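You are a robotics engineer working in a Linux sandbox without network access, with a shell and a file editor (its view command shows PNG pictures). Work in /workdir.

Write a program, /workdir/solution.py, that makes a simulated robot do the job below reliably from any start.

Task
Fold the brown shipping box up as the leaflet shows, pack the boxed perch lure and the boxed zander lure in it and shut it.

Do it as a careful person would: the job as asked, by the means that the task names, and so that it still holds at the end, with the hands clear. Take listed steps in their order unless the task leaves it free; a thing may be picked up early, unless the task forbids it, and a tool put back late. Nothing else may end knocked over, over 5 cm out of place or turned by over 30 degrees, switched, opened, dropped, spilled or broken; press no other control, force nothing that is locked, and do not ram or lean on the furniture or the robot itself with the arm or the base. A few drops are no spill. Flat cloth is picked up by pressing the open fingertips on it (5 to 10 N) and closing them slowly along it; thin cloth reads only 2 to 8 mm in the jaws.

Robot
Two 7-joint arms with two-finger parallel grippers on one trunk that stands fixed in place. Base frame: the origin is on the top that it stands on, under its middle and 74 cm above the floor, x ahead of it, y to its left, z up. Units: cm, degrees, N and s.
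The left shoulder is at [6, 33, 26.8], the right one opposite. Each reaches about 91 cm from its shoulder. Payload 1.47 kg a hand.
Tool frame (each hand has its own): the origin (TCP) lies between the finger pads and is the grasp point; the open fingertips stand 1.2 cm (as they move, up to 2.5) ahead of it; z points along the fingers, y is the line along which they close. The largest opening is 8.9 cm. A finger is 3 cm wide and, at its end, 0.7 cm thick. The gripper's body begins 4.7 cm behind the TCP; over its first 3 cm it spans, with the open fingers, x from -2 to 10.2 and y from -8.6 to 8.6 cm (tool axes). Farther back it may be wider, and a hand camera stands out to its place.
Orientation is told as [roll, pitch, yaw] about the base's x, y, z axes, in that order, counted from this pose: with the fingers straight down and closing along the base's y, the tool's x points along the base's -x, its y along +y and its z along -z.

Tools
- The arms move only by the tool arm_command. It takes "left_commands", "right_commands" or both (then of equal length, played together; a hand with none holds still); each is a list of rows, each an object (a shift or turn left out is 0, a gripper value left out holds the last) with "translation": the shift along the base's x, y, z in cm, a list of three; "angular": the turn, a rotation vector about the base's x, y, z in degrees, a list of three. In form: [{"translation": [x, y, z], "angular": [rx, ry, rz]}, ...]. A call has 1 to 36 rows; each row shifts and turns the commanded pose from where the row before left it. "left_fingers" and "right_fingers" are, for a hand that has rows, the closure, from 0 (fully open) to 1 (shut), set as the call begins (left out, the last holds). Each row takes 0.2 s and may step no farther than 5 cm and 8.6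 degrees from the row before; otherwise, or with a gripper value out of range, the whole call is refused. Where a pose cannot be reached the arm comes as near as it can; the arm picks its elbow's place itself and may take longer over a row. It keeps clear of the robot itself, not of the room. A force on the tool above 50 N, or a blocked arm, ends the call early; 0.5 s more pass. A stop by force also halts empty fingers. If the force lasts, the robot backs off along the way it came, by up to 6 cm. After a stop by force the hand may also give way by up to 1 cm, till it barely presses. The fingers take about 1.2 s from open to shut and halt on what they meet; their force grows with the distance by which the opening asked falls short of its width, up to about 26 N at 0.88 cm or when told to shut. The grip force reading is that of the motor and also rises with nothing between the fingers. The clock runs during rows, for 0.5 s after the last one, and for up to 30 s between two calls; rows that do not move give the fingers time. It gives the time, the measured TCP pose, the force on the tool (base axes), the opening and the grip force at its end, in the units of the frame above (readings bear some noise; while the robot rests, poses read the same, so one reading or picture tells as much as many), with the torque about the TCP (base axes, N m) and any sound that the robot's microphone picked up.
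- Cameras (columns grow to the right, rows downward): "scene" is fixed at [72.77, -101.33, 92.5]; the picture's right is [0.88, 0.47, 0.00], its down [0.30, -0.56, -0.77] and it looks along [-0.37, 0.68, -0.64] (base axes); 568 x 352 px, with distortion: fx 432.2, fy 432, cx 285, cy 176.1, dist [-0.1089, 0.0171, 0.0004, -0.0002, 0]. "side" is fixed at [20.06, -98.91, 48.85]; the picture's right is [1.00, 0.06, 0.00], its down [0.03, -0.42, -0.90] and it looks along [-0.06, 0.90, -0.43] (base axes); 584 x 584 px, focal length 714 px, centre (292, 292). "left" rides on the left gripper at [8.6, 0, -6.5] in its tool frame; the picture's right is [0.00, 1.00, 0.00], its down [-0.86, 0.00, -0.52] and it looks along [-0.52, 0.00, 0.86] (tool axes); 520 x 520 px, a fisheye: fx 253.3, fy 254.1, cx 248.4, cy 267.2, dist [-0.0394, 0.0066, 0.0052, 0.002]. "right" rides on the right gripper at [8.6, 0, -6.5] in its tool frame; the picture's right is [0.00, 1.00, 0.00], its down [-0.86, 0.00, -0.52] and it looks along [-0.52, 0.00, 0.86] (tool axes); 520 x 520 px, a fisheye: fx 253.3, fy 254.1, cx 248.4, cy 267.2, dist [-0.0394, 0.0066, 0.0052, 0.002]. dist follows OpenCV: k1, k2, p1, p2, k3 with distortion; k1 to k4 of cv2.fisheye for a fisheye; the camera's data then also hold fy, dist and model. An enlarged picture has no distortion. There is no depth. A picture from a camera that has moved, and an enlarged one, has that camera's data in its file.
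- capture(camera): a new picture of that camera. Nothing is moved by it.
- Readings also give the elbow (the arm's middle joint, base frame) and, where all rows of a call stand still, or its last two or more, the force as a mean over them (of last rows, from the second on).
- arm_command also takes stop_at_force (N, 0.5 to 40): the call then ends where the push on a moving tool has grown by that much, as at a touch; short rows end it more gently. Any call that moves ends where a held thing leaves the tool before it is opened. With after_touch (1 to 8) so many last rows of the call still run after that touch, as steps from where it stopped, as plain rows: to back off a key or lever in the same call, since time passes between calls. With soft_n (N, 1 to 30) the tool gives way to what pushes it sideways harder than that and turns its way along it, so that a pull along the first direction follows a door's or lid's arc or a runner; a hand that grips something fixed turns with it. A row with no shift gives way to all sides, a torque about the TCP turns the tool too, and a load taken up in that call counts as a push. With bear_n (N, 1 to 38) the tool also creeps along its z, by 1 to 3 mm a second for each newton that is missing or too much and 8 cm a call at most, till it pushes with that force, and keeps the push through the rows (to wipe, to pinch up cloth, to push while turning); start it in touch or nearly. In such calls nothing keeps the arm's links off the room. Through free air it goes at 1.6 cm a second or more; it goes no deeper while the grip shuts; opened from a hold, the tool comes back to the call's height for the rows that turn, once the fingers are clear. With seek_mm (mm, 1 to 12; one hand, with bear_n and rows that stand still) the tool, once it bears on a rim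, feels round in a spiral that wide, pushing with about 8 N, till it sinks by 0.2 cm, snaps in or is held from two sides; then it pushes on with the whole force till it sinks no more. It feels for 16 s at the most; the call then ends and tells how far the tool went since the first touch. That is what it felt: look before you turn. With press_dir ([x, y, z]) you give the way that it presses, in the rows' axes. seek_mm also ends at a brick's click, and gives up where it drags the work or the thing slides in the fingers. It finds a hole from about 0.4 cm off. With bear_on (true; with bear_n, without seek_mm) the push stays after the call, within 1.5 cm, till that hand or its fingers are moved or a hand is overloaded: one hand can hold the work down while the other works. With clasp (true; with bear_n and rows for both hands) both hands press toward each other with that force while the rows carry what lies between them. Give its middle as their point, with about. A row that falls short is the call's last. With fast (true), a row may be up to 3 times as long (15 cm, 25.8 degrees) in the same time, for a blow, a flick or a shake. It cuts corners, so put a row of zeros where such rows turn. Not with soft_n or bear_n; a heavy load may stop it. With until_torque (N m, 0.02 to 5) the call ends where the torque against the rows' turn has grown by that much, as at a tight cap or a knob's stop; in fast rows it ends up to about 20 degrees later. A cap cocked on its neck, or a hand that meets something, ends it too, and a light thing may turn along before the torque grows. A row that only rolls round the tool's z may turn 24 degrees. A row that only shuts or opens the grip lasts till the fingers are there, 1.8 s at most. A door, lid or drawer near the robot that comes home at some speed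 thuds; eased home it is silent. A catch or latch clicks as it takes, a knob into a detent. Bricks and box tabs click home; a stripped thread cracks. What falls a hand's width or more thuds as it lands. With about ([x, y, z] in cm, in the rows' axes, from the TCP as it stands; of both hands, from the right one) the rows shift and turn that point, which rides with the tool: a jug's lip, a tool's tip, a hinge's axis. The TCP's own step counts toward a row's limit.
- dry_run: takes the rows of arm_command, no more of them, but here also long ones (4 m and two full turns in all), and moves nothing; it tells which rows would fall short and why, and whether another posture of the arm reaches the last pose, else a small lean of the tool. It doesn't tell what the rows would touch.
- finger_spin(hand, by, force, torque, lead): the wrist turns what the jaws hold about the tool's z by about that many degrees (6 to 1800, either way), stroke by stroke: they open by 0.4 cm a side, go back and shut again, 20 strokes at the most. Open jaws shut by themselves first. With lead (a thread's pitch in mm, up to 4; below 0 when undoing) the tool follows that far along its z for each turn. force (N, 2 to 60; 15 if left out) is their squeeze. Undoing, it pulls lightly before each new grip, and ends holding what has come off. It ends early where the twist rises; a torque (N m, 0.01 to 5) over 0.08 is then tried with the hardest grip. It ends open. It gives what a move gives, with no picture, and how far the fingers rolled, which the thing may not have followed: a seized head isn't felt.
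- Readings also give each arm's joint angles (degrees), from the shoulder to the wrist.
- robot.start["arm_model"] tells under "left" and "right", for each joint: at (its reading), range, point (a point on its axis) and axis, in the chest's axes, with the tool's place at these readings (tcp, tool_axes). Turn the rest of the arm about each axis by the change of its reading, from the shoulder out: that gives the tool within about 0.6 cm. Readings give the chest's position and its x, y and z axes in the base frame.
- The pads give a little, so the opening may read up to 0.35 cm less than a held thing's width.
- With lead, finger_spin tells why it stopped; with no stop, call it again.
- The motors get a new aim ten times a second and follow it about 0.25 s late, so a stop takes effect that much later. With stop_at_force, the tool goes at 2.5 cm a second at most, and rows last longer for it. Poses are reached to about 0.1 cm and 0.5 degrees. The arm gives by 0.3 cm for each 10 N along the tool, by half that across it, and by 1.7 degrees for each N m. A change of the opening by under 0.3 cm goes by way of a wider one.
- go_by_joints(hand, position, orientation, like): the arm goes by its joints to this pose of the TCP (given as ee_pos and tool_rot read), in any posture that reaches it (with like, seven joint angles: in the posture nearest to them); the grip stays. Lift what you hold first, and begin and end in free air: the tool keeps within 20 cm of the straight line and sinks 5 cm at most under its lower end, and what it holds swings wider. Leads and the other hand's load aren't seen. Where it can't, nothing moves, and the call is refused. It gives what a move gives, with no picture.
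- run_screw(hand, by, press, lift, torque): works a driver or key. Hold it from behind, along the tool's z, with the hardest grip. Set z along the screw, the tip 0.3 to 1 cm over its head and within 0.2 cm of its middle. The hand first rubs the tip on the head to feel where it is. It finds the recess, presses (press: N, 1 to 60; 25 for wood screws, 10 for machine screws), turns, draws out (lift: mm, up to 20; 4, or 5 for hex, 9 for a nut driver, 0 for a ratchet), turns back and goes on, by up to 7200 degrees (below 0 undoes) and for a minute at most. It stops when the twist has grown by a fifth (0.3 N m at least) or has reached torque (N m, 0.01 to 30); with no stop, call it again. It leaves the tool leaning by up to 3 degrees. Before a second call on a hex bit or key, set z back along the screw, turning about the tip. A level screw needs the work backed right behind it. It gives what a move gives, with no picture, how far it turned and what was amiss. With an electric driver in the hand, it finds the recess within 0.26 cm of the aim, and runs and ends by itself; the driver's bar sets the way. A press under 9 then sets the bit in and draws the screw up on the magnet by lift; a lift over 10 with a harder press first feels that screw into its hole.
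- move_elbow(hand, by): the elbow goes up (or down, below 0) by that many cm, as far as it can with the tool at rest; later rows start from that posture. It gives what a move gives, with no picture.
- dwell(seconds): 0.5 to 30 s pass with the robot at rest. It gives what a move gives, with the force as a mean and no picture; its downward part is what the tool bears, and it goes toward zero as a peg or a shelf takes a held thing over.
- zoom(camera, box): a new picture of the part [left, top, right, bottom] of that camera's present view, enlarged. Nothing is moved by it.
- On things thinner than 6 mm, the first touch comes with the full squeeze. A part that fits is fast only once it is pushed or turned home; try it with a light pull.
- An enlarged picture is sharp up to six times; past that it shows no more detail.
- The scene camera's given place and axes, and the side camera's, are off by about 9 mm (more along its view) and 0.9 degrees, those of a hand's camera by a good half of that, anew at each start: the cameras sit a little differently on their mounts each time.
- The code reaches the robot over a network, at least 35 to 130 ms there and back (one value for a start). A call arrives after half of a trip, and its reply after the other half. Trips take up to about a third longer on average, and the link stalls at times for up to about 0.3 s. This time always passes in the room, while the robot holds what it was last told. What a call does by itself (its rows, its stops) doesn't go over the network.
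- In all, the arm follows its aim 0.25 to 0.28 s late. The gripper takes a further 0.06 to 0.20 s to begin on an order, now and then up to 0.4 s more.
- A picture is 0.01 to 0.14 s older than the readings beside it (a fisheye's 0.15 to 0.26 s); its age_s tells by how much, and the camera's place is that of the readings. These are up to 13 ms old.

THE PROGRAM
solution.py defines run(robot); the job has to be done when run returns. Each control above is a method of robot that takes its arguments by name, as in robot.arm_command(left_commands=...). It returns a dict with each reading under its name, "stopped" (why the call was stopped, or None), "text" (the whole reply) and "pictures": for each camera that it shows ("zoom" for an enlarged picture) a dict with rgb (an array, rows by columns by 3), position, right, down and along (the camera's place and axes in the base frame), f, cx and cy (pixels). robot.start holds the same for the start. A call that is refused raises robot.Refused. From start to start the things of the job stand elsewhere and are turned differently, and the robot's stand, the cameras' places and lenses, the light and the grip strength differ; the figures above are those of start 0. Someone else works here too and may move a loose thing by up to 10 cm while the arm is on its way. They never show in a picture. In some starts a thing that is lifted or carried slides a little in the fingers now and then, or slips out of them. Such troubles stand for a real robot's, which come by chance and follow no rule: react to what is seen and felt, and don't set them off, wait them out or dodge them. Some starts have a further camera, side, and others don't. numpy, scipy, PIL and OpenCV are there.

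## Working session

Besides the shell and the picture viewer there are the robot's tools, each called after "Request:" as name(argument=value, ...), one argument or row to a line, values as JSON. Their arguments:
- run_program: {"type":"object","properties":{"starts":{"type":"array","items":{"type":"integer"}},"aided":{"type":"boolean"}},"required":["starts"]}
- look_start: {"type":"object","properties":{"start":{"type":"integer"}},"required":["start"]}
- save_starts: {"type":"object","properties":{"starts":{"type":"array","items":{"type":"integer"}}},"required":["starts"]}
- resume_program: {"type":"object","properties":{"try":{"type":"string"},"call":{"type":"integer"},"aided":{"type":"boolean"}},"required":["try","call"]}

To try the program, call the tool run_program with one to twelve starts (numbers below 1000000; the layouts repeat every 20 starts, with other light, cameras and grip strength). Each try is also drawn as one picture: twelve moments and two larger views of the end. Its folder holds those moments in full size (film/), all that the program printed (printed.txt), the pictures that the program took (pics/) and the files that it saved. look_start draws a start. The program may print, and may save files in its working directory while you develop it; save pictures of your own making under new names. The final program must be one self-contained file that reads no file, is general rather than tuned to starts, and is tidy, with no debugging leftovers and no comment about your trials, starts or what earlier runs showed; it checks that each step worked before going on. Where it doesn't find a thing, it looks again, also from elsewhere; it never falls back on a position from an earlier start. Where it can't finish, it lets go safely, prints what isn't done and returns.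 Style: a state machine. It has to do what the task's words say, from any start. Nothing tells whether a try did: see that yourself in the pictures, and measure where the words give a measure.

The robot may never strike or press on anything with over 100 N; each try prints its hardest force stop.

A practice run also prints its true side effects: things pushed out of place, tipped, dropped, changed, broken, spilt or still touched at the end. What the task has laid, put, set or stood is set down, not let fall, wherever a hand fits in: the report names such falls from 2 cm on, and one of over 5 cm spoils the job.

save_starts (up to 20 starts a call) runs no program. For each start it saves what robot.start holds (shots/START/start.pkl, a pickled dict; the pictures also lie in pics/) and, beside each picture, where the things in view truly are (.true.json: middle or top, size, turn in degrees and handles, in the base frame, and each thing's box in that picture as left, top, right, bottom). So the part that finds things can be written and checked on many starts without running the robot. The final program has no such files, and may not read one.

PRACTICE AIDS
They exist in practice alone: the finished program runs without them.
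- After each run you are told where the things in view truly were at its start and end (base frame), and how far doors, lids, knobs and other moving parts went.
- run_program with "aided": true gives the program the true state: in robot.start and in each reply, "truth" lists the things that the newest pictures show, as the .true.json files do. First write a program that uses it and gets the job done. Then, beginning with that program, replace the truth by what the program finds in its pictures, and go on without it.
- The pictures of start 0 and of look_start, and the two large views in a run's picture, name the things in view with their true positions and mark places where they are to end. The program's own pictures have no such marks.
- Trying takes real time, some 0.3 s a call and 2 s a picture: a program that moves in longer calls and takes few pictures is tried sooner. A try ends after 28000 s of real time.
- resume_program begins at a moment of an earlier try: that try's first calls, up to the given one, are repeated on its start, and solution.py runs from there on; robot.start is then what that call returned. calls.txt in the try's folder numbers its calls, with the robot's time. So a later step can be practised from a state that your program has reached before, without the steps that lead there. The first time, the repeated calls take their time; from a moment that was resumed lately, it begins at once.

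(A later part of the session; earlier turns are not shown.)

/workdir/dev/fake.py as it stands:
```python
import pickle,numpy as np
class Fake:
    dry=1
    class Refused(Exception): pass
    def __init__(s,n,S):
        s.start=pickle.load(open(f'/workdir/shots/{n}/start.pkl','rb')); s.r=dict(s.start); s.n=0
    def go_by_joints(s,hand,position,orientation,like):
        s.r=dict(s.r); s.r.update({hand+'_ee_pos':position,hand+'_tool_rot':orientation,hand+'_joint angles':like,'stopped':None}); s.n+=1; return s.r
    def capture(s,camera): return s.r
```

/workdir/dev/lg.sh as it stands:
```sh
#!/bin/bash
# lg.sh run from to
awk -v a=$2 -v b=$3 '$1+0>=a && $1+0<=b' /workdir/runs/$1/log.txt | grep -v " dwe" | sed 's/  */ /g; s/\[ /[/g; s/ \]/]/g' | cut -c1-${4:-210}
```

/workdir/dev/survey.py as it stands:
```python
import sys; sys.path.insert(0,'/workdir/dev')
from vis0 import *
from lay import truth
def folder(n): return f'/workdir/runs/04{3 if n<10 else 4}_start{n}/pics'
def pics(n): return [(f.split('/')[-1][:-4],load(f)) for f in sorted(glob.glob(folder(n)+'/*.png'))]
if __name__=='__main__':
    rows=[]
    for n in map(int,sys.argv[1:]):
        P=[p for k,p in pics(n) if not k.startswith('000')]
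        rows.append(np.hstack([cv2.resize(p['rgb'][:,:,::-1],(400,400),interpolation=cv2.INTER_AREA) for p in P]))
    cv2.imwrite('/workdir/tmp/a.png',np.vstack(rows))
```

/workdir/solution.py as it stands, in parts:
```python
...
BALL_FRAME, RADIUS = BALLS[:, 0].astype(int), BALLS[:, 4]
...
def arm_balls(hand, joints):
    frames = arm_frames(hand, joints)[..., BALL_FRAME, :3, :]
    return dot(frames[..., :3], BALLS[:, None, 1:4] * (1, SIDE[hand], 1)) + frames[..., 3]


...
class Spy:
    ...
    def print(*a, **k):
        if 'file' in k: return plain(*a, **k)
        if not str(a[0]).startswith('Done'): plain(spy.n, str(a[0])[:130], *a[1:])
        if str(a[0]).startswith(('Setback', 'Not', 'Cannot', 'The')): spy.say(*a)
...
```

```bash
cd /workdir/dev; ./lg.sh 065_start23 455 540 260
```

```text
455 964 go_ r* tip[-23.8 53.5 36.3] F[-0.2 0.4 0.] o8.9 q[-30 -40 32 119 20 96 24] dq2 
459 966 look52 [32.9 -18.2 171.] bw=41 flap=74 fw=90 iw=96 lbe=87 lfe=90 ls=90 lw=90 rbe=86 rfe=90 rs=90 rw=93 wt=83 p[27.2, 36.1, 1.9]164 z[24.8, 27.9, 1.9]164
459 966 track perch moved [-0.1 0. 0.2] error [0. 0. -0.3] -0.0 quality 0.92 95 
460 967 arm l* tip[-0.1 0. 10.3] F[-1. -0.5 0.3] o6.8 
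461 971 arm stop_at_force=6 l* tip[-0.2 0. 1.4] F[-0.1 -0.3 -0.5] o6.8 
462 973 arm l* tip[-0.1 0. 1.1] F[0.2 0.6 0.5] o4.8 
463 975 arm l* tip[-0. -0.1 7.] F[0.5 0.1 -1.] o4.8 
464 980 go_ l* tip[-17.8 24.7 9.8] F[0.4 0. -0.3] o4.8 q[138 22 -100 138 29 50 -44] dq1 
465 980 go_by_joints REFUSED it found no way there; nothing moved position=[30.7, 0.0, 12.1] orientation=[0.0, 18.0, 0.0] like=[104.8, 13.4, -60.2, 125.7, 26.8, 64.0, -151.5]
465 980 Setback: the left arm cannot go there.
467 982 arm l* tip[-17.7 24.6 13.9] F[-0.4 -0.1 -1.] o4.8 
470 983 look53 [32.9 -18.2 171.] bw=41 flap=74 fw=90 iw=96 lbe=87 lfe=90 ls=90 lw=90 rbe=86 rfe=90 rs=90 rw=93 wt=83 p[37.5, 7.3, 14.7]-62 z[24.8, 27.9, 1.9]164
470 983 track box moved [-0. -0.2 0.1] error [-0.1 -0.1 -0.4] -0.0 quality 0.90 262 
471 986 go_ r* tip[-23.8 53.5 36.3] F[-0.5 -0.8 -0.8] o8.9 q[-30 -40 32 119 20 96 24] dq2 
472 986 go_by_joints REFUSED it found no way there; nothing moved position=[37.1, 5.0, 13.0] orientation=[-0.0, 0.0, 141.3] like=[103.9, -3.5, -61.7, 136.3, -4.4, 45.5, 6.7]
472 986 Setback: the left arm cannot go there.
476 988 look54 [32.9 -18.2 171.] bw=41 flap=74 fw=90 iw=96 lbe=87 lfe=90 ls=90 lw=90 rbe=86 rfe=90 rs=90 rw=93 wt=83 p[37.5, 7.3, 14.7]-62 z[24.8, 27.9, 1.9]164
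476 988 track box moved [0. 0. -0.] error [-0. -0.1 -0.4] -0.0 quality 0.91 264 
477 990 go_ r* tip[-23.8 53.5 36.3] F[0.1 0.2 0.] o8.9 q[-30 -40 32 119 20 96 24] dq2 
478 990 go_by_joints REFUSED it found no way there; nothing moved position=[35.5, 1.3, 13.0] orientation=[0.0, -0.0, 113.9] like=[113.1, 2.6, -66.3, 133.1, 3.3, 45.9, -21.5]
478 990 Setback: the left arm cannot go there.
482 992 look55 [32.9 -18.2 171.] bw=41 flap=74 fw=90 iw=96 lbe=87 lfe=90 ls=90 lw=90 rbe=86 rfe=90 rs=90 rw=93 wt=83 p[37.5, 7.3, 14.7]-62 z[24.8, 27.9, 1.9]164
482 992 track box moved [-0. 0. -0.] error [-0. -0.1 -0.5] -0.0 quality 0.92 264 
483 994 go_ r* tip[-23.8 53.5 36.3] F[-0.3 -0.4 0.7] o8.9 q[-30 -40 32 119 20 96 24] dq2 
484 996 go_ l* tip[-19.2 33.3 9.8] F[0. -1.1 -1.1] o4.8 q[113 13 -66 128 16 48 -65] dq4 
485 998 go_ l* tip[-12.8 33.9 9.] F[-0.1 -0.1 -0.2] o4.8 q[48 7 -1 127 15 60 -143] dq1 
486 999 arm l* tip[-12.8 33.9 9.] F[-0.5 0.7 0.] o4.8 
487 1000 arm l* tip[-12.8 33.8 7.5] F[-0.1 -0.8 -0.6] o4.8 
488 1002 arm stop_at_force=6 l* tip[-12.8 34. 4.] F[-0.3 -0.3 -0.5] o4.8 
489 1008 arm stop_at_force=2 l* tip[-12.7 33.9 0.2] F[0.4 0.3 0.6] o4.8 (touch)
490 1010 arm l* tip[-12.8 33.9 0.3] F[-0.1 -0.1 -0.1] o5.6 
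491 1012 arm l* tip[-13.7 33.7 3.1] F[-0.2 -0.7 0.7] o5.6 
492 1013 arm l* tip[-12.6 33.8 14.] F[-1.3 -0.2 0.6] o5.6 
495 1014 look56 [32.9 -18.2 171.] bw=41 flap=74 fw=90 iw=96 lbe=87 lfe=90 ls=90 lw=90 rbe=86 rfe=90 rs=90 rw=93 wt=83 p[29.7, 0.0, 1.0]180 z[24.8, 27.9, 1.9]164
495 1014 track perch moved [-0.1 -0.2 0.] error [0. -0. 0.1] 0.3 quality 0.84 96 
495 1014 PLAY pick_case pack the perch lure [] left .. at [29.7 -0. -179.9] score 9.2 cpu 80
496 1016 go_ r* tip[-5.3 21.9 36.9] F[-0.7 0.3 0.7] o8.9 q[-30 -40 32 119 20 96 24] dq2 
497 1017 go_ l* tip[0.1 0. 9.7] F[-0.1 -0.8 0.1] o5.6 q[49 -3 6 139 1 44 -126] dq6 
498 1019 arm l* tip[-0. 0. 10.] F[0.3 1.1 0.2] o6.8 
502 1020 look57 [32.9 -18.2 171.] bw=41 flap=74 fw=90 iw=96 lbe=87 lfe=90 ls=90 lw=90 rbe=86 rfe=90 rs=90 rw=93 wt=83 p[29.7, 0.0, 1.0]180 z[24.8, 27.9, 1.9]164
502 1020 track perch moved [0.1 0. -0.4] error [0.1 -0. -0.4] 0.3 quality 0.92 82 
503 1021 arm l* tip[-0. 0. 10.] F[-0.1 -0.1 0.9] o6.8 
504 1025 arm stop_at_force=6 l* tip[0. -0. 0.9] F[-0.7 -1.4 -0.9] o6.8 
505 1027 arm l* tip[0. -0. 0.5] F[0.3 0.2 -0.6] o4.8 
506 1029 arm l* tip[0. 0. 6.7] F[0.5 0.2 -0.9] o4.8 
506 1029 PLAY put_case pack the perch lure [0] left .. at [32.9 -18.3 170.5] score 8.8 cpu 80
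507 1032 go_ r* tip[0.3 15.1 53.2] F[0.7 1. -0.6] o8.9 q[-19 -29 9 88 5 121 56] dq0 
508 1033 go_ l* tip[0.4 -9.8 10.6] F[0.5 0.6 -0.5] o4.8 q[52 13 4 118 -1 49 -126] dq5 
509 1034 go_ l* tip[-0. -2.1 9.6] F[0.5 -0.6 -1.3] o4.8 q[59 24 3 104 -2 52 -127] dq3 
513 1035 look58 [32.9 -18.2 171.] bw=41 flap=74 fw=90 iw=96 lbe=87 lfe=90 ls=90 lw=90 rbe=86 rfe=90 rs=90 rw=93 wt=83 p[33.2, -16.1, 9.8]170 z[24.8, 27.9, 1.9]164
513 1035 track box moved [0.1 0.1 -0.1] error [0.1 0. -0.6] -0.0 quality 0.84 261 
515 1037 look59 [32.9 -18.2 171.] bw=41 flap=74 fw=90 iw=96 lbe=87 lfe=90 ls=90 lw=90 rbe=86 rfe=90 rs=90 rw=93 wt=83 p[33.2, -16.1, 9.8]170 z[24.8, 27.9, 1.9]164
516 1038 arm l* tip[0.1 -2.3 9.5] F[0.6 0.3 -1.1] o4.8 
517 1040 arm l* tip[-0.1 -1.8 8.8] F[0. 0.6 0.] o4.8 
518 1042 arm stop_at_force=6 l* tip[0.1 -2. 5.2] F[-0.6 0. 0.3] o4.8 
519 1048 arm stop_at_force=2 l* tip[0.1 -1.9 1.9] F[0. 0.4 0.9] o4.8 (touch)
520 1049 arm l* tip[0.1 -1.9 2.1] F[1.2 -0.2 1.] o5.6 
521 1051 arm l* tip[-0. -0.9 5.] F[-0. 0.2 -0.2] o5.6 
522 1053 arm l* tip[0.1 -2.4 14.4] F[0.2 0.4 0.] o5.6 
525 1054 look60 [32.9 -18.2 171.] bw=41 flap=74 fw=90 iw=96 lbe=87 lfe=90 ls=90 lw=90 rbe=86 rfe=90 rs=90 rw=93 wt=83 p[33.1, -16.3, 1.3]170 z[24.8, 27.9, 1.9]164
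526 1057 go_ l* tip[6.2 -34.2 24.3] F[0.8 -0.3 -0.9] o5.6 q[21 -34 9 141 6 72 -73] dq27 the left forearm leant on something, up to 59 N hardest press of base, trunk or arm so far: 36 N stops so far: 1 stopped (left hand): the arm was blocked; the commanded pos
527 1059 go_ l* tip[0.1 -2.4 14.5] F[-0.1 -0.3 -0.6] o5.6 q[55 21 7 101 -3 59 -127] dq3 
527 1059 Setback: the left arm ran into something.
531 1061 look61 [32.9 -18.2 171.] bw=41 flap=74 fw=90 iw=96 lbe=87 lfe=90 ls=90 lw=90 rbe=86 rfe=90 rs=90 rw=93 wt=83 p[33.1, -16.3, 1.3]170 z[24.8, 27.9, 1.9]164
531 1061 track box moved [0.1 0. -0.] error [0.1 0. -0.6] -0.0 quality 0.89 323 
532 1065 go_ l* tip[13.6 -45.1 21.1] F[0.6 -0.5 -0.3] o5.6 q[-38 -71 34 156 32 91 -12] dq3 
533 1067 arm l* tip[13.6 -45.1 22.1] F[0.7 -0.1 -0.4] o8.9 
536 1068 look62 [32.9 -18.2 171.] bw=41 flap=74 fw=90 iw=96 lbe=87 lfe=90 ls=90 lw=90 rbe=86 rfe=90 rs=90 rw=93 wt=83 p[33.1, -16.3, 1.3]170 z[24.8, 27.9, 1.9]164
536 1068 track zander moved [0. 0.1 0.2] error [0.1 0.1 -0.6] -0.0 quality 0.94 82 
536 1068 PLAY slide_box left .. at [33. -18.2 170.4] score 8.6 cpu 85
537 1073 arm l* tip[13.8 -45. 20.9] F[-0.5 -0.2 0.3] o3.6 
538 1076 go_ l* tip[-0. -6.3 12.1] F[1.6 -0.1 -0.4] o3.6 q[56 16 2 110 -1 53 -131] dq2 
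```

```bash
cd /workdir/dev; ls ../runs/065_start23 | head -30; tail -20 ../runs/065_start23/printed.txt; grep -E "^ *52[5-7]" ../runs/065_start23/calls.txt | cut -c1-400; grep "^526" ../runs/065_start23/log.txt; cat src/c_room.py src/f_survey.py
```

```text
calls.txt
film
film.png
log.txt
look001.pkl
look002.pkl
look003.pkl
look004.pkl
look005.pkl
look006.pkl
look007.pkl
look008.pkl
look009.pkl
look010.pkl
look011.pkl
look012.pkl
look013.pkl
look014.pkl
look015.pkl
look016.pkl
look017.pkl
look018.pkl
look019.pkl
look020.pkl
look021.pkl
look022.pkl
look023.pkl
look024.pkl
look025.pkl
look026.pkl
262     measure fw 50/50 wt 48/57 iw 50/24 lead 50 OFF
465 Setback: the left arm cannot go there.
472 Setback: the left arm cannot go there.
478 Setback: the left arm cannot go there.
527 Setback: the left arm ran into something.
611 The box is folded, packed and shut.
525 1059.9 s dwell
526 1060.9 s dwell
527 1061.0 s capture
526  1057 go_  l* tip[  6.2 -34.2  24.3] F[ 0.8 -0.3 -0.9] o5.6 q[ 21 -34   9 141   6  72 -73] dq27  the left forearm leant on something, up to 59 N hardest press of base, trunk or arm so far: 36 N stops so far: 1 stopped (left hand): the arm was blocked; the commanded pose is now the measured one 
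# ---------------------------------------------------------------- the room and ways through it

MAP_CORNER, MAP_SHAPE = vec(-45, -90), (125, 181)
MAP = np.stack([*np.indices(MAP_SHAPE) + MAP_CORNER[:, None, None], np.zeros(MAP_SHAPE)], -1)
TALL, LOW = 28, 3


def signed_distance(inside):
    """For each map cell, how far it lies outside the marked cells."""
    if not inside.any():
        return np.full(MAP_SHAPE, 100.)
    return np.where(inside, 0.5 - ndimage.distance_transform_edt(inside), ndimage.distance_transform_edt(~inside) - 0.5)


def cells_at(points):
    cells = np.zeros(MAP_SHAPE, bool)
    cells[tuple(np.clip(np.round(points[:, :2] - MAP_CORNER), 0, np.subtract(MAP_SHAPE, 1)).astype(int).T)] = True
    return cells


def on_map(values, points):
    cells = np.moveaxis(points[..., :2] - MAP_CORNER, -1, 0)
    return ndimage.map_coordinates(values, cells.reshape(2, -1), order=1, mode='nearest').reshape(cells.shape[1:])


class Room:
    """Distances to the table's edge, walls and shelves, the tall, leaning leaflet, the low board with the lures, and the box."""

    def __init__(self, hands):
        self.off_table = np.full(MAP_SHAPE, -100.)
        self.tall, self.low = signed_distance(MAP[..., 0] > 49), np.full(MAP_SHAPE, 100.)
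        self.leaning, self.box = np.zeros(3), None
        self.span = [max(45, np.max(side * arm_balls(hand, hands.joints(hand))[1:, 1] + RADIUS[1:] - 1)) for hand, side in SIDE.items()]
        self.enclose(*self.span)

    def enclose(self, left, right, furniture=False):
        x, y = MAP[..., 0], MAP[..., 1]
        self.walls = signed_distance((y > left) | (y < -right) | (x < -23) | furniture)

    def enter(self, box):
        self.box = box and cKDTree(apply(box.pose, box.shape.surface(box.angles, 1.5)[0]))

    def to_box(self, points):
        return self.box.query(points)[0] if self.box else np.full(points.shape[:-1], 100.)

    def distance(self, points, picking=False):
        """How far each point is from what stands in the room; those that are `picking` may come near the board."""
        z = points[..., 2]
        tall = np.maximum(on_map(self.tall, points - z[..., None] * self.leaning), z - TALL) - 1.5
        low = np.where(picking, np.inf, np.maximum(on_map(self.low, points), z - LOW) - 0.7)
        return np.min([on_map(self.walls, points), tall, low], 0)


def straight_enough(hand, start, end):
    """Whether the robot takes this move by the joints as it is, without a way round of its own."""
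    way = position(tool_pose(hand, np.linspace(start, end, 12)))
    return segment_distance(way, way[0], way[-1] + 1e-3).max() < 15 and way[:, 2].min() > min(way[[0, -1], 2]) - 3.5


def route(start, goal, clearance, adjusted=np.asarray):
    """Joint waypoints from start to goal that keep clear, by two points on the way at most; None if there are none."""
    lacking = np.minimum(clearance(np.array([start, goal])), 0)

    def free(starts, ends):
        (starts, ends), live = np.broadcast_arrays(starts, ends), np.arange(max(len(starts), len(ends)))
        for steps in (1, 5, 30):
            joints = starts[live] + np.linspace(1, 0, steps, endpoint=False)[:, None, None] * (ends - starts)[live]
            nearness = np.clip(1.3 - length(joints[..., None, :] - (start, goal)) / 40, 0, 1)
            live = live[(clearance(joints) > nearness @ lacking - 0.3).all((0, 2))] if len(live) else live
        return live

    if len(free(start[None], goal[None])):
        return [goal]
    random = np.random.default_rng(0)
    for spread in (8, 16, 25, 35, 50):
        progress = np.repeat(np.clip(random.uniform(-0.15, 1.15, (300, 2)), 0, 1), (4, 3), 1)
        vias = adjusted(start + progress * (goal - start) + random.normal(0, spread, (300, 7)))
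        a, b = (vias[part.ravel()] for part in np.meshgrid(free(start[None], vias), free(goal[None], vias)))
        shortest = np.argsort(length(a - start) + length(b - a) + length(goal - b) + 40 * (a != b).any(1))[:200]
        for n in shortest[free(a[shortest], b[shortest])]:
            return [a[n], b[n], goal][int(np.array_equal(a[n], b[n])):]
    return None


def travel(hands, hand, waypoints, pose):
    """Takes an arm through the waypoints, as long as it takes their postures; one that runs into something backs off."""
    legs = [hands.joints(hand), *waypoints]
    while len(legs) > 1:
        if not straight_enough(hand, legs[0], legs[1]):
            legs.insert(1, (legs[0] + legs[1]) / 2)
            continue
        start = legs.pop(0)
        stopped = hands.jump(hand, legs[0], pose if len(legs) == 1 else None)
        if stopped and ('blocked' in stopped or 'force' in stopped):
            with suppress(OutOfReach):
                hands.jump(hand, start)
            raise Bump([hand])
        if stopped:
            raise Setback(stopped)
        if length(arm_balls(hand, hands.joints(hand)) - arm_balls(hand, legs[0])).max() > 7:
            raise OutOfReach([hand])
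# ---------------------------------------------------------------- mapping the table

TABLE_LENGTH = 118


def disc(radius):
    return cv2.getStructuringElement(cv2.MORPH_ELLIPSE, (2 * radius + 1,) * 2)


def hull(cells):
    result = np.zeros(MAP_SHAPE, np.uint8)
    if cells.any():
        cv2.fillConvexPoly(result, cv2.convexHull(np.argwhere(cells)[:, ::-1].astype(np.int32)), 1)
    return result > 0


def map_table(eyes, pictures, things, walled):
    """The bare table is the patch of its own colour round the robot's feet.

    The wall at one end looks much like it, and a lamp tints the other end.
    """
    outward = -walled * MAP[..., 1]
    bare = ndimage.binary_opening(eyes.evidence('table', pictures, 0, np.clip(outward / 400, 0, 0.15)) > 0.3, disc(1)) & (outward > -46)
    feet = segment_distance(MAP, SHOULDER['left'] * (1, 1, 0), SHOULDER['right'] * (1, 1, 0)) < 6
    labels = ndimage.label(bare | feet | things)[0]
    return (labels == labels[feet][0]) & (bare | feet)


def map_leaflet(pictures, free):
    """The leaflet stands on, or hides, the largest patch of cells that the pictures show as covered with print."""
    printed = np.zeros(MAP_SHAPE, bool)
    for picture in pictures:
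        lines = cv2.dilate(cv2.morphologyEx(picture.bright, cv2.MORPH_BLACKHAT, disc(3)), disc(2))
        values, shown = picture.at(lines * cv2.erode(picture.clear, disc(4), borderValue=0), MAP)
        printed |= shown & free & (values > 0.17)
    labels, count = ndimage.label(ndimage.binary_dilation(printed, disc(5)))
    sizes = np.bincount(labels[printed], minlength=count + 1)
    return ndimage.binary_dilation(hull(printed & (labels == sizes.argmax()) & (sizes.max() > 60)), np.ones((1, 7)))


def chart(room, eyes, pictures, box, board):
    """Enters the table's edge, the leaflet, the board, the wall and the shelves into the room's maps.

    The board lies at the end of the table that meets the wall. At the other end, shelves stand beside its rear half.
    """
    things, walled = box.footprint(3) | board.footprint(3), np.sign(board.place[1])
    frontward, outward = walled * MAP[..., 0], -walled * MAP[..., 1]
    bare = map_table(eyes, pictures, things, walled)
    end = np.percentile(np.where(bare, outward, 0).max(1)[bare.any(1)], 70)
    table = hull(bare & (outward <= end))
    feet = np.min([length((MAP - shoulder)[..., :2]) for shoulder in SHOULDER.values()], 0) < 11
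    room.off_table = signed_distance(table)
    middle = ndimage.binary_erosion(table, disc(2)) & (np.abs(MAP[..., 1]) < 44)
    room.tall = signed_distance(map_leaflet(pictures, middle & ~things & ~feet))
    room.low, room.leaning = signed_distance(board.footprint()), -0.42 * walled * X
    shelves = (outward > max(end - 1, 38)) & (frontward < frontward[table].max() - 43)
    corner = np.max(-outward[room.low < 0])
    wall = max(room.span[int(walled < 0)], np.clip(TABLE_LENGTH - end, corner + 1, corner + 4.5))
    room.enclose(*(wall, 65)[::int(walled)], shelves)
```

```bash
cd /workdir/dev; cat > t_.py <<'E'
import sys; sys.path.insert(0,'/workdir')
from solution import *
np.set_printoptions(precision=1,suppress=True,linewidth=200)
for q in ([21,-34,9,141,6,72,-73],[55,21,7,101,-3,59,-127],[-6,-60,12,158,10,80,-50]):
    b=arm_balls('left',np.array(q,float)); print(q); print(np.column_stack([b,RADIUS])[:15])
E
python3 t_.py; grep -l "leant" ../runs/*/log.txt; grep -h "leant" ../runs/06[0-5]*/log.txt | cut -c1-230
```

```text
[21, -34, 9, 141, 6, 72, -73]
[[ 6.  33.  26.8  6.5]
 [ 3.1 25.5 26.8  5.2]
 [-2.1 27.5 35.1  4.8]
 [-1.3 35.8 38.4  5.8]
 [-7.6 38.2 48.4  5.5]
 [-2.7 41.8 54.5  5.2]
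 [-5.8 36.1 53.9  5.2]
 [ 5.8 37.4 58.4  4.6]
 [ 7.2 29.3 57.5  5.5]
 [15.9 24.8 54.5  5.5]
 [26.7 22.8 51.2  4.5]
 [24.  17.4 51.2  4.5]
 [32.1 16.7 51.3  4.5]
 [32.1 16.6 45.3  4.2]
 [32.2 16.5 41.6  4. ]]
[55, 21, 7, 101, -3, 59, -127]
[[  6.   33.   26.8   6.5]
 [ -0.6  28.4  26.8   5.2]
 [  1.5  25.5  36.1   4.8]
 [  8.9  28.9  39.9   5.8]
 [ 11.3  25.4  51.1   5.5]
 [ 19.6  22.9  52.    5.2]
 [ 13.8  19.8  52.3   5.2]
 [ 24.9  14.2  53.3   4.6]
 [ 21.5   6.8  52.    5.5]
 [ 25.4  -1.   46.6   5.5]
 [ 32.3  -8.   40.8   4.5]
 [ 27.  -10.7  40.8   4.5]
 [ 33.1 -16.1  40.7   4.5]
 [ 33.1 -16.1  34.7   4.2]
 [ 33.  -16.   31.    4. ]]
[-6, -60, 12, 158, 10, 80, -50]
[[  6.   33.   26.8   6.5]
 [  6.8  25.   26.8   5.2]
 [ -1.8  24.1  31.8   4.8]
 [ -6.1  31.7  33.8   5.8]
 [-16.4  30.6  39.8   5.5]
 [-16.6  35.4  47.    5.2]
 [-16.6  29.   45.8   5.2]
 [ -7.7  35.   52.2   4.6]
 [ -2.6  28.5  51.5   5.5]
 [  7.6  28.7  50.    5.5]
 [ 18.4  32.   48.5   4.5]
 [ 18.5  26.   48.4   4.5]
 [ 26.   29.2  48.6   4.5]
 [ 26.2  29.3  42.6   4.2]
 [ 26.3  29.3  38.9   4. ]]
../runs/058_start25/log.txt
../runs/059_start36/log.txt
../runs/065_start23/log.txt
526  1057 go_  l* tip[  6.2 -34.2  24.3] F[ 0.8 -0.3 -0.9] o5.6 q[ 21 -34   9 141   6  72 -73] dq27  the left forearm leant on something, up to 59 N hardest press of base, trunk or arm so far: 36 N stops so far: 1 stopped (left ha
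```

View /workdir/runs/065_start23/film.png

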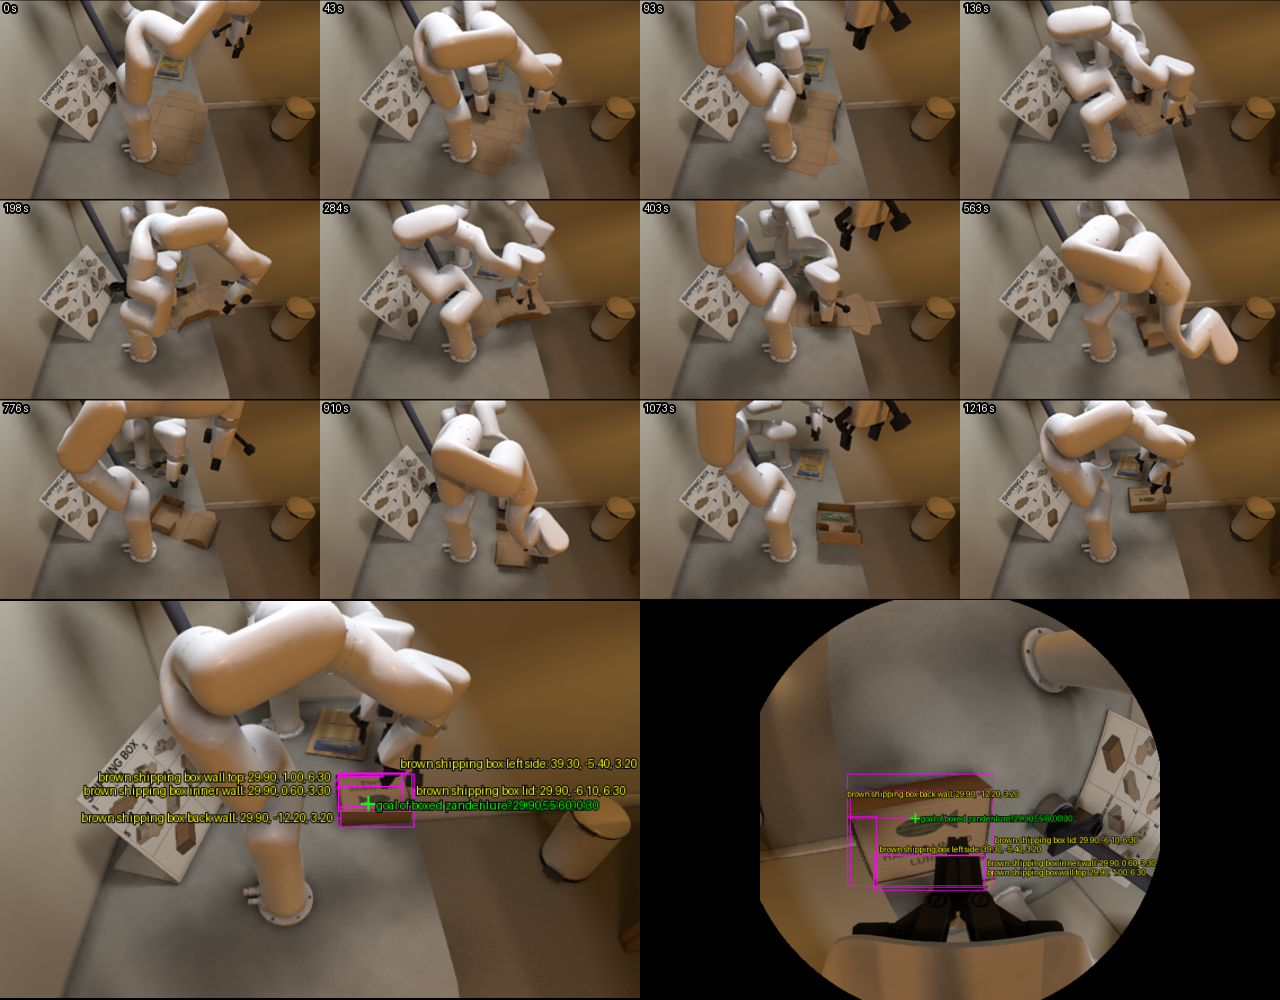

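```bash
cd /workdir/dev; ls; cat looks.py
```

```text
build.sh
dry.py
e1.py
e10.py
e11.py
e12.py
e13.py
e14.py
e15.py
e16.py
e17.py
e18.py
e19.py
e2.py
e20.py
e21.py
e22.py
e23.py
e24.py
e25.py
e26.py
e3.py
e4.py
e5.py
e6.py
e7.py
e8.py
e9.py
ed.py
f1.py
f2.py
f3.py
f4.py
f5.py
f6.py
fake.py
g1.py
g2.py
g3.py
hook.py
ik.py
k1.py
kin.py
lay.py
lg.sh
lib.py
looks.py
mk.sh
mkonly.sh
mkroom.py
offline.py
p1.py
p10.py
p11.py
p12.py
p13.py
p14.py
p15.py
p2.py
p3.py
p4.py
p5.py
p6.py
p7.py
p8.py
p9.py
q1.py
q2.py
r1.py
r2.py
r3.py
r4.py
rebuild.py
s1.py
sim.py
sm.sh
src
survey.py
t1.py
t2.py
t3.py
t_.py
v1.py
v10.py
v11.py
v2.py
v3.py
v4.py
v5.py
v6.py
v7.py
v8.py
v9.py
vis0.py
w1.py
w10.py
w11.py
w2.py
w3.py
w4.py
w5.py
w6.py
w7.py
w8.py
w9.py
x1.py
x2.py
x3.py
x4.py
x5.py
xh.py
import os; os.environ['OMP_NUM_THREADS']=os.environ['OPENBLAS_NUM_THREADS']='1'
from offline import *
import re
np.set_printoptions(precision=1,suppress=True,linewidth=200)
class Rb:
    def __init__(s,r): s.start=r
def load(d,n):
    L=pickle.load(open(f'/workdir/runs/{d}/look{n:03d}.pkl','rb')); hands=Hands(Rb(L['reading'])); eyes=Eyes(hands)
    eyes.certainty=np.eye(12)*100; eyes.errors=dict(L['errors']); eyes.table_colour=L['colour']
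    P=[Picture({**s,'rgb':cv2.imdecode(s['rgb'],1)},h,hands,eyes) for h,s in L['shots']]
    T=L['truth']; t=T['brown shipping box']; true=Thing('box',BLANK,vec(*t['centre'][:2],t['yaw']),angles={k:v['now'] for k,v in T.items() if 'now' in v})
    believed=L['box'] and Thing('box',BLANK,L['box'][0],angles=L['box'][1])
    return eyes,P,true,believed,L
def inspections(pat):
    for f in sorted(glob.glob(f'/workdir/runs/{pat}/log.txt')):
        lines=open(f).read().split('\n')
        for a,b in zip(lines,lines[1:]):
            if ' measure ' in b and ' look' in a: yield f.split('/')[-2],int(re.search(r'look(\d+)',a)[1]),b.split('measure')[1]
def sheet(ims,fn='/workdir/tmp/a.png',cols=2):
    while len(ims)%cols: ims.append(ims[0]*0)
    cv2.imwrite(fn,np.vstack([np.hstack(ims[i:i+cols]) for i in range(0,len(ims),cols)]))
if __name__=='__main__':
    for d,n,m in inspections('05[34]*'):
        v=re.findall(r'(-?\d+)/(-?\d+)',m)
        if any(abs(int(a)-int(b))>7 for a,b in v): print(d,n,m)
```

```bash
cd /workdir/dev; cat dry.py | head -80; cat offline.py | head -30; cat w10.py | head -40
```

```text
"""kinematic dry run of the whole job with oracle eyes"""
import os; os.environ['OMP_NUM_THREADS']=os.environ['OPENBLAS_NUM_THREADS']='1'
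from offline import *
np.set_printoptions(precision=1,suppress=True,linewidth=160)
class Kin:
    class Refused(Exception): pass
    def __init__(s,n):
        s.start=pickle.load(open(f'/workdir/shots/{n}/start.pkl','rb')); s.q={h:vec(*s.start[h+'_joint angles']) for h in SIDE}
        s.cmd={h:tool_pose(h,s.q[h]) for h in SIDE}; s.o={h:8.9 for h in SIDE}; s.f={h:0 for h in SIDE}; s.t=0; s.job=None; s.worst={}; s.start=s.reply(); s.calls=0
    def reply(s,text=''):
        r={'stopped':None,'text':text,'clock':s.t}
        for h in SIDE:
            r[h+'_ee_pos']=position(s.cmd[h]); r[h+'_tool_rot']=Rotation.from_matrix((s.cmd[h]@FINGERS_DOWN)[:3,:3]).as_euler('xyz',degrees=True)
            r[h+'_joint angles']=s.q[h]; r[h+'_opening']=s.o[h]; r[h+'_force']=[0,0,s.f[h]]
        return r
    def watch(s,together):
        b={h:arm_balls(h,s.q[h]) for h in SIDE}
        v={'mutual':mutual_room(b['left'],b['right'],together)}
        for k,f in(('own',lambda h:own_room(b[h])),('room',lambda h:(s.job.room.distance(b[h],True)-RADIUS)[1:].min()),('joint',lambda h:joint_room(s.q[h]))): v[k]=min(f(h) for h in SIDE)
        for k in v:
            if s.t>15 and v[k]<s.worst.get(k,(9,))[0]: s.worst[k]=(round(float(v[k]),1),s.job.step.name if s.job.step else '-',together)
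    def arm_command(s,**k):
        rows={h:k[h+'_commands'] for h in SIDE if h+'_commands' in k}; s.calls+=1
        for h in rows:
            s.f[h]=k.get('bear_n',0)
            if h+'_fingers' in k:
                w=8.9*(1-k[h+'_fingers']); s.o[h]=w if w>0 else {6.8:4.7,4.5:.9,2.6:.3,3.6:.3}.get(round(s.o[h],1),0)
        n=len(next(iter(rows.values()))); assert 0<n<=36
        for i in range(n):
            for h in rows:
                t,a=vec(*rows[h][i]['translation']),vec(*rows[h][i].get('angular',[0,0,0])); assert length(t)<=5 and length(a)<=8.6
                if length(t)+length(a)==0: continue
                s.cmd[h]=moved(s.cmd[h],t,a); q=follow(h,s.q[h][None],[s.cmd[h]])[0,0]
                if q[0]==180 or joint_room(q+(0,0,0,15*(q[3]<90),0,0,0))<-1.5: print('   SHORT',h,s.q[h],q,t,a,i,n); s.cmd[h]=tool_pose(h,s.q[h]); return s.reply('out of reach')
                s.q[h]=q
            s.t+=max(.2,length(t)/2.5 if 'stop_at_force' in k else 0)
            if i%3==0: s.watch(True)
        s.t+=.7; return s.reply()
    def go_by_joints(s,hand,position,orientation,like):
        pose=shift(vec(*position)); pose[:3,:3]=Rotation.from_euler('xyz',orientation,degrees=True).as_matrix(); s.cmd[hand]=pose@FINGERS_DOWN; s.calls+=1
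        q=follow(hand,vec(*like)[None],[s.cmd[hand]])[0,0]; s.t+=1+abs(q-s.q[hand]).max()/60
        for s.q[hand] in np.linspace(s.q[hand],q,12): s.watch(False)
        s.f[hand]=0; return s.reply()
    def dry_run(s,**k): return {'text':''}
    def dwell(s,seconds): s.t+=seconds; s.calls+=1; return s.reply()
ONLY=eval(os.environ.get('ONLY','None'))
def dry(n):
    R=Kin(n); job=R.job=Job(R); M=pickle.load(open(f'/workdir/tmp/room{n}.pkl','rb')); T=survey.truth(n); e=job.eyes; pics=[0]
    def look(*c): R.t+=.5; pics[0]+=len(c) or 2; return []
    def search(thing,P,allowed=True):
        if thing.shape is BOARD: t=T['order board']; return [thing.changed(vec(*t['centre'][:2],t['yaw']))]
        return [thing.changed(M['box'])]
    def find(thing,P):
        if thing.shape is CARD and thing.place is job.board.place: t=T[f'boxed {thing.name} lure']; return thing.changed(vec(*t['centre'][:2],t['yaw']))
        return thing
    def chart(room,eyes,P,box,board):
        for k in ('off_table','tall','low','walls','leaning'): setattr(room,k,M[k])
    e.look=look; e.search=search; e.calibrate=lambda P:Thing('box',BLANK,M['box'],angles={k:v for stage in stages()[:ONLY[0] if ONLY else 0] for st in stage for k,v in st.leaves.items()}) if not ONLY else Thing('box',BLANK,vec(26,-4,0)*(1,np.sign(T['order board']['centre'][1]),1),angles={k:v for stage in stages()[:ONLY[0]] for st in stage for k,v in st.leaves.items()}); e.fit=lambda t,*a,**k:t; e.measure=lambda t,*a:(t,99); e.find=find; job.hands.heard='click'; e.quality=lambda *a:(1,100); S.chart=chart
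    play=job.prepare; t0=time.process_time(); log=[]
    def logged(plan,thing):
        if plan: 
            f=getattr(plan.recipe,'func',plan.recipe).__name__
            log.append((f"{f.split('_')[0].upper()}" if f in('slide_box','drag_blank') else ''.join(w[0] for w in job.step.name.split()[2:]) if f!='pick_case' else 'pick'+str(plan.recipe.keywords['grip']).replace(' ','').replace('(0,0)',''))+':'+plan.hands[0][0]+'!'*int(sum(j[5]<0 for j in plan.joints)))
        return play(plan,thing)
    job.prepare=logged; rel=job.relocate
    def relocate(*a):
        r=rel(*a); log[-1]+=str(tuple(np.round(wrap(job.box.place)).astype(int).tolist())).replace(' ',''); return r
    job.relocate=relocate
    S.print=lambda *a:None if str(a[0]).startswith('Done') else log.append('<<'+str(a[0])+'>>')
    if ONLY: job.stages=job.stages[ONLY[0]:ONLY[1]]
    aside=job.set_aside
    def set_aside(*a,**k):
        r=aside(*a,**k); log.append('ASIDE'+str(job.lures[job.step.lure].place.round(0).astype(int).tolist())); return r
    job.set_aside=set_aside; way=job.way; e.mottled=lambda *a:True
    def my_way(hand,start,goal,other):
        t=time.process_time(); w=way(hand,start,goal,other)
        if hand==job.carrier and w: q=[start,*w]; log.append('z%.0f/%.1fs'%(max(tool_pose(hand,np.linspace(a,b,12))[:,2,3].max() for a,b in zip(q,q[1:])),time.process_time()-t))
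        return w
    job.way=my_way
    job.run()
import sys,json,glob,pickle,time,importlib,numpy as np,cv2
sys.path.insert(0,'/workdir/dev')
import survey
src='\n\n'.join(open(f).read() for f in sorted(glob.glob('/workdir/dev/src/*.py')))
open('/workdir/tmp/S.py','w').write(src); sys.path.insert(0,'/workdir/tmp')
import S
from S import *
from fake import Fake
def survey_setup(n):
    """pictures of the survey run with a stand-in for the readings"""
    R=Fake(n,S); hands=Hands(R); room=Room(hands); eyes=Eyes(hands); eyes.errors={h:np.zeros(6) for h in SIDE}
    P=[(k,p) for k,p in survey.pics(n) if not k.startswith('000')]
    out=[]
    for i,(pt,d,lean) in enumerate((((33,19,29),(1,0,0),0),((30,15,29),(-.9,-.44,0),-28))):
        r=dict(R.start)
        for h in SIDE:
            pose=finger(vec(*pt)*(1,SIDE[h],1),unit(vec(*d)*(1,SIDE[h],1)),lean)
            r[h+'_ee_pos']=position(pose); r[h+'_tool_rot']=Rotation.from_matrix((pose@FINGERS_DOWN)[:3,:3]).as_euler('xyz',degrees=True); r[h+'_joint angles']=joints_for(h,pose,35,1)
        hands.reading=r
        for k,p in P[2*i:2*i+2]: out.append(Picture(p,k[4:],hands,eyes))
    eyes.learn_table_colour(out)
    return hands,room,eyes,out
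def draw(picture,things,s=1):
    im=np.clip(np.asarray(picture.shot['rgb'])[:,:,::-1]*1.4,0,255).astype('u1'); im[picture.clear==0]//=2; im[picture.clear==0,0]+=60
    im=cv2.resize(im,None,fx=s,fy=s,interpolation=cv2.INTER_CUBIC)
    for t in things:
        e=Edges(t,picture,0.35); a=e.agreement()
        for p,k,o in zip(e.pixels+e.rim[:,None]*e.normals,a,e.outward):
            cv2.circle(im,tuple(np.round((p+.5)*s-.5).astype(int).tolist()),1,((0,255,0) if o else (255,255,0)) if k>0 else (0,0,255),-1)
    return im
from looks import *
import sys
cases=[]
for f in sorted(glob.glob('/workdir/runs/05[6-9]*/look*.pkl')+glob.glob('/workdir/runs/0[6-9]*/look*.pkl')):
    d,n=f.split('/')[-2],int(f[-7:-4])
    L=pickle.load(open(f,'rb'))
    if not (L['step'] or '').startswith('pack') or L.get('carrier'): continue
    k=L['step'].split()[2]
    if f'boxed {k} lure' in L['truth'] and L['truth'][f'boxed {k} lure']['centre'][2]<2.5: cases.append((d,n,k))
print(len(cases)); cases=[c for c in cases if c[2]=='zander' or c[1]%3==0]
S.LEAST=0.2; out=[]
for d,n,k in cases[int(sys.argv[1])::2]:
    eyes,P,true,bel,L=load(d,n); t=L['truth'][f'boxed {k} lure']
    z=Thing(k,CARD,vec(*t['centre'][:2],t['yaw']),t['centre'][2]-1,behind=true); row=[]
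    cands=None
    for S.FAINT in (.1,.07,.05):
        g=eyes.fit(z.changed(z.place+(.3,-.3,2)),P)
        if cands is None: cands=[c for c in eyes.search_card(z,P) if length(c.place[:2]-z.place[:2])>2.5]
        row.append((eyes.quality(g,P),length(g.place[:2]-z.place[:2]),[eyes.quality(c,P) for c in cands]))
    out.append((d,n,k,z.share_inside(),row,[c.place for c in cands]))
pickle.dump(out,open(f'/tmp/w10_{sys.argv[1]}.pkl','wb'))
```

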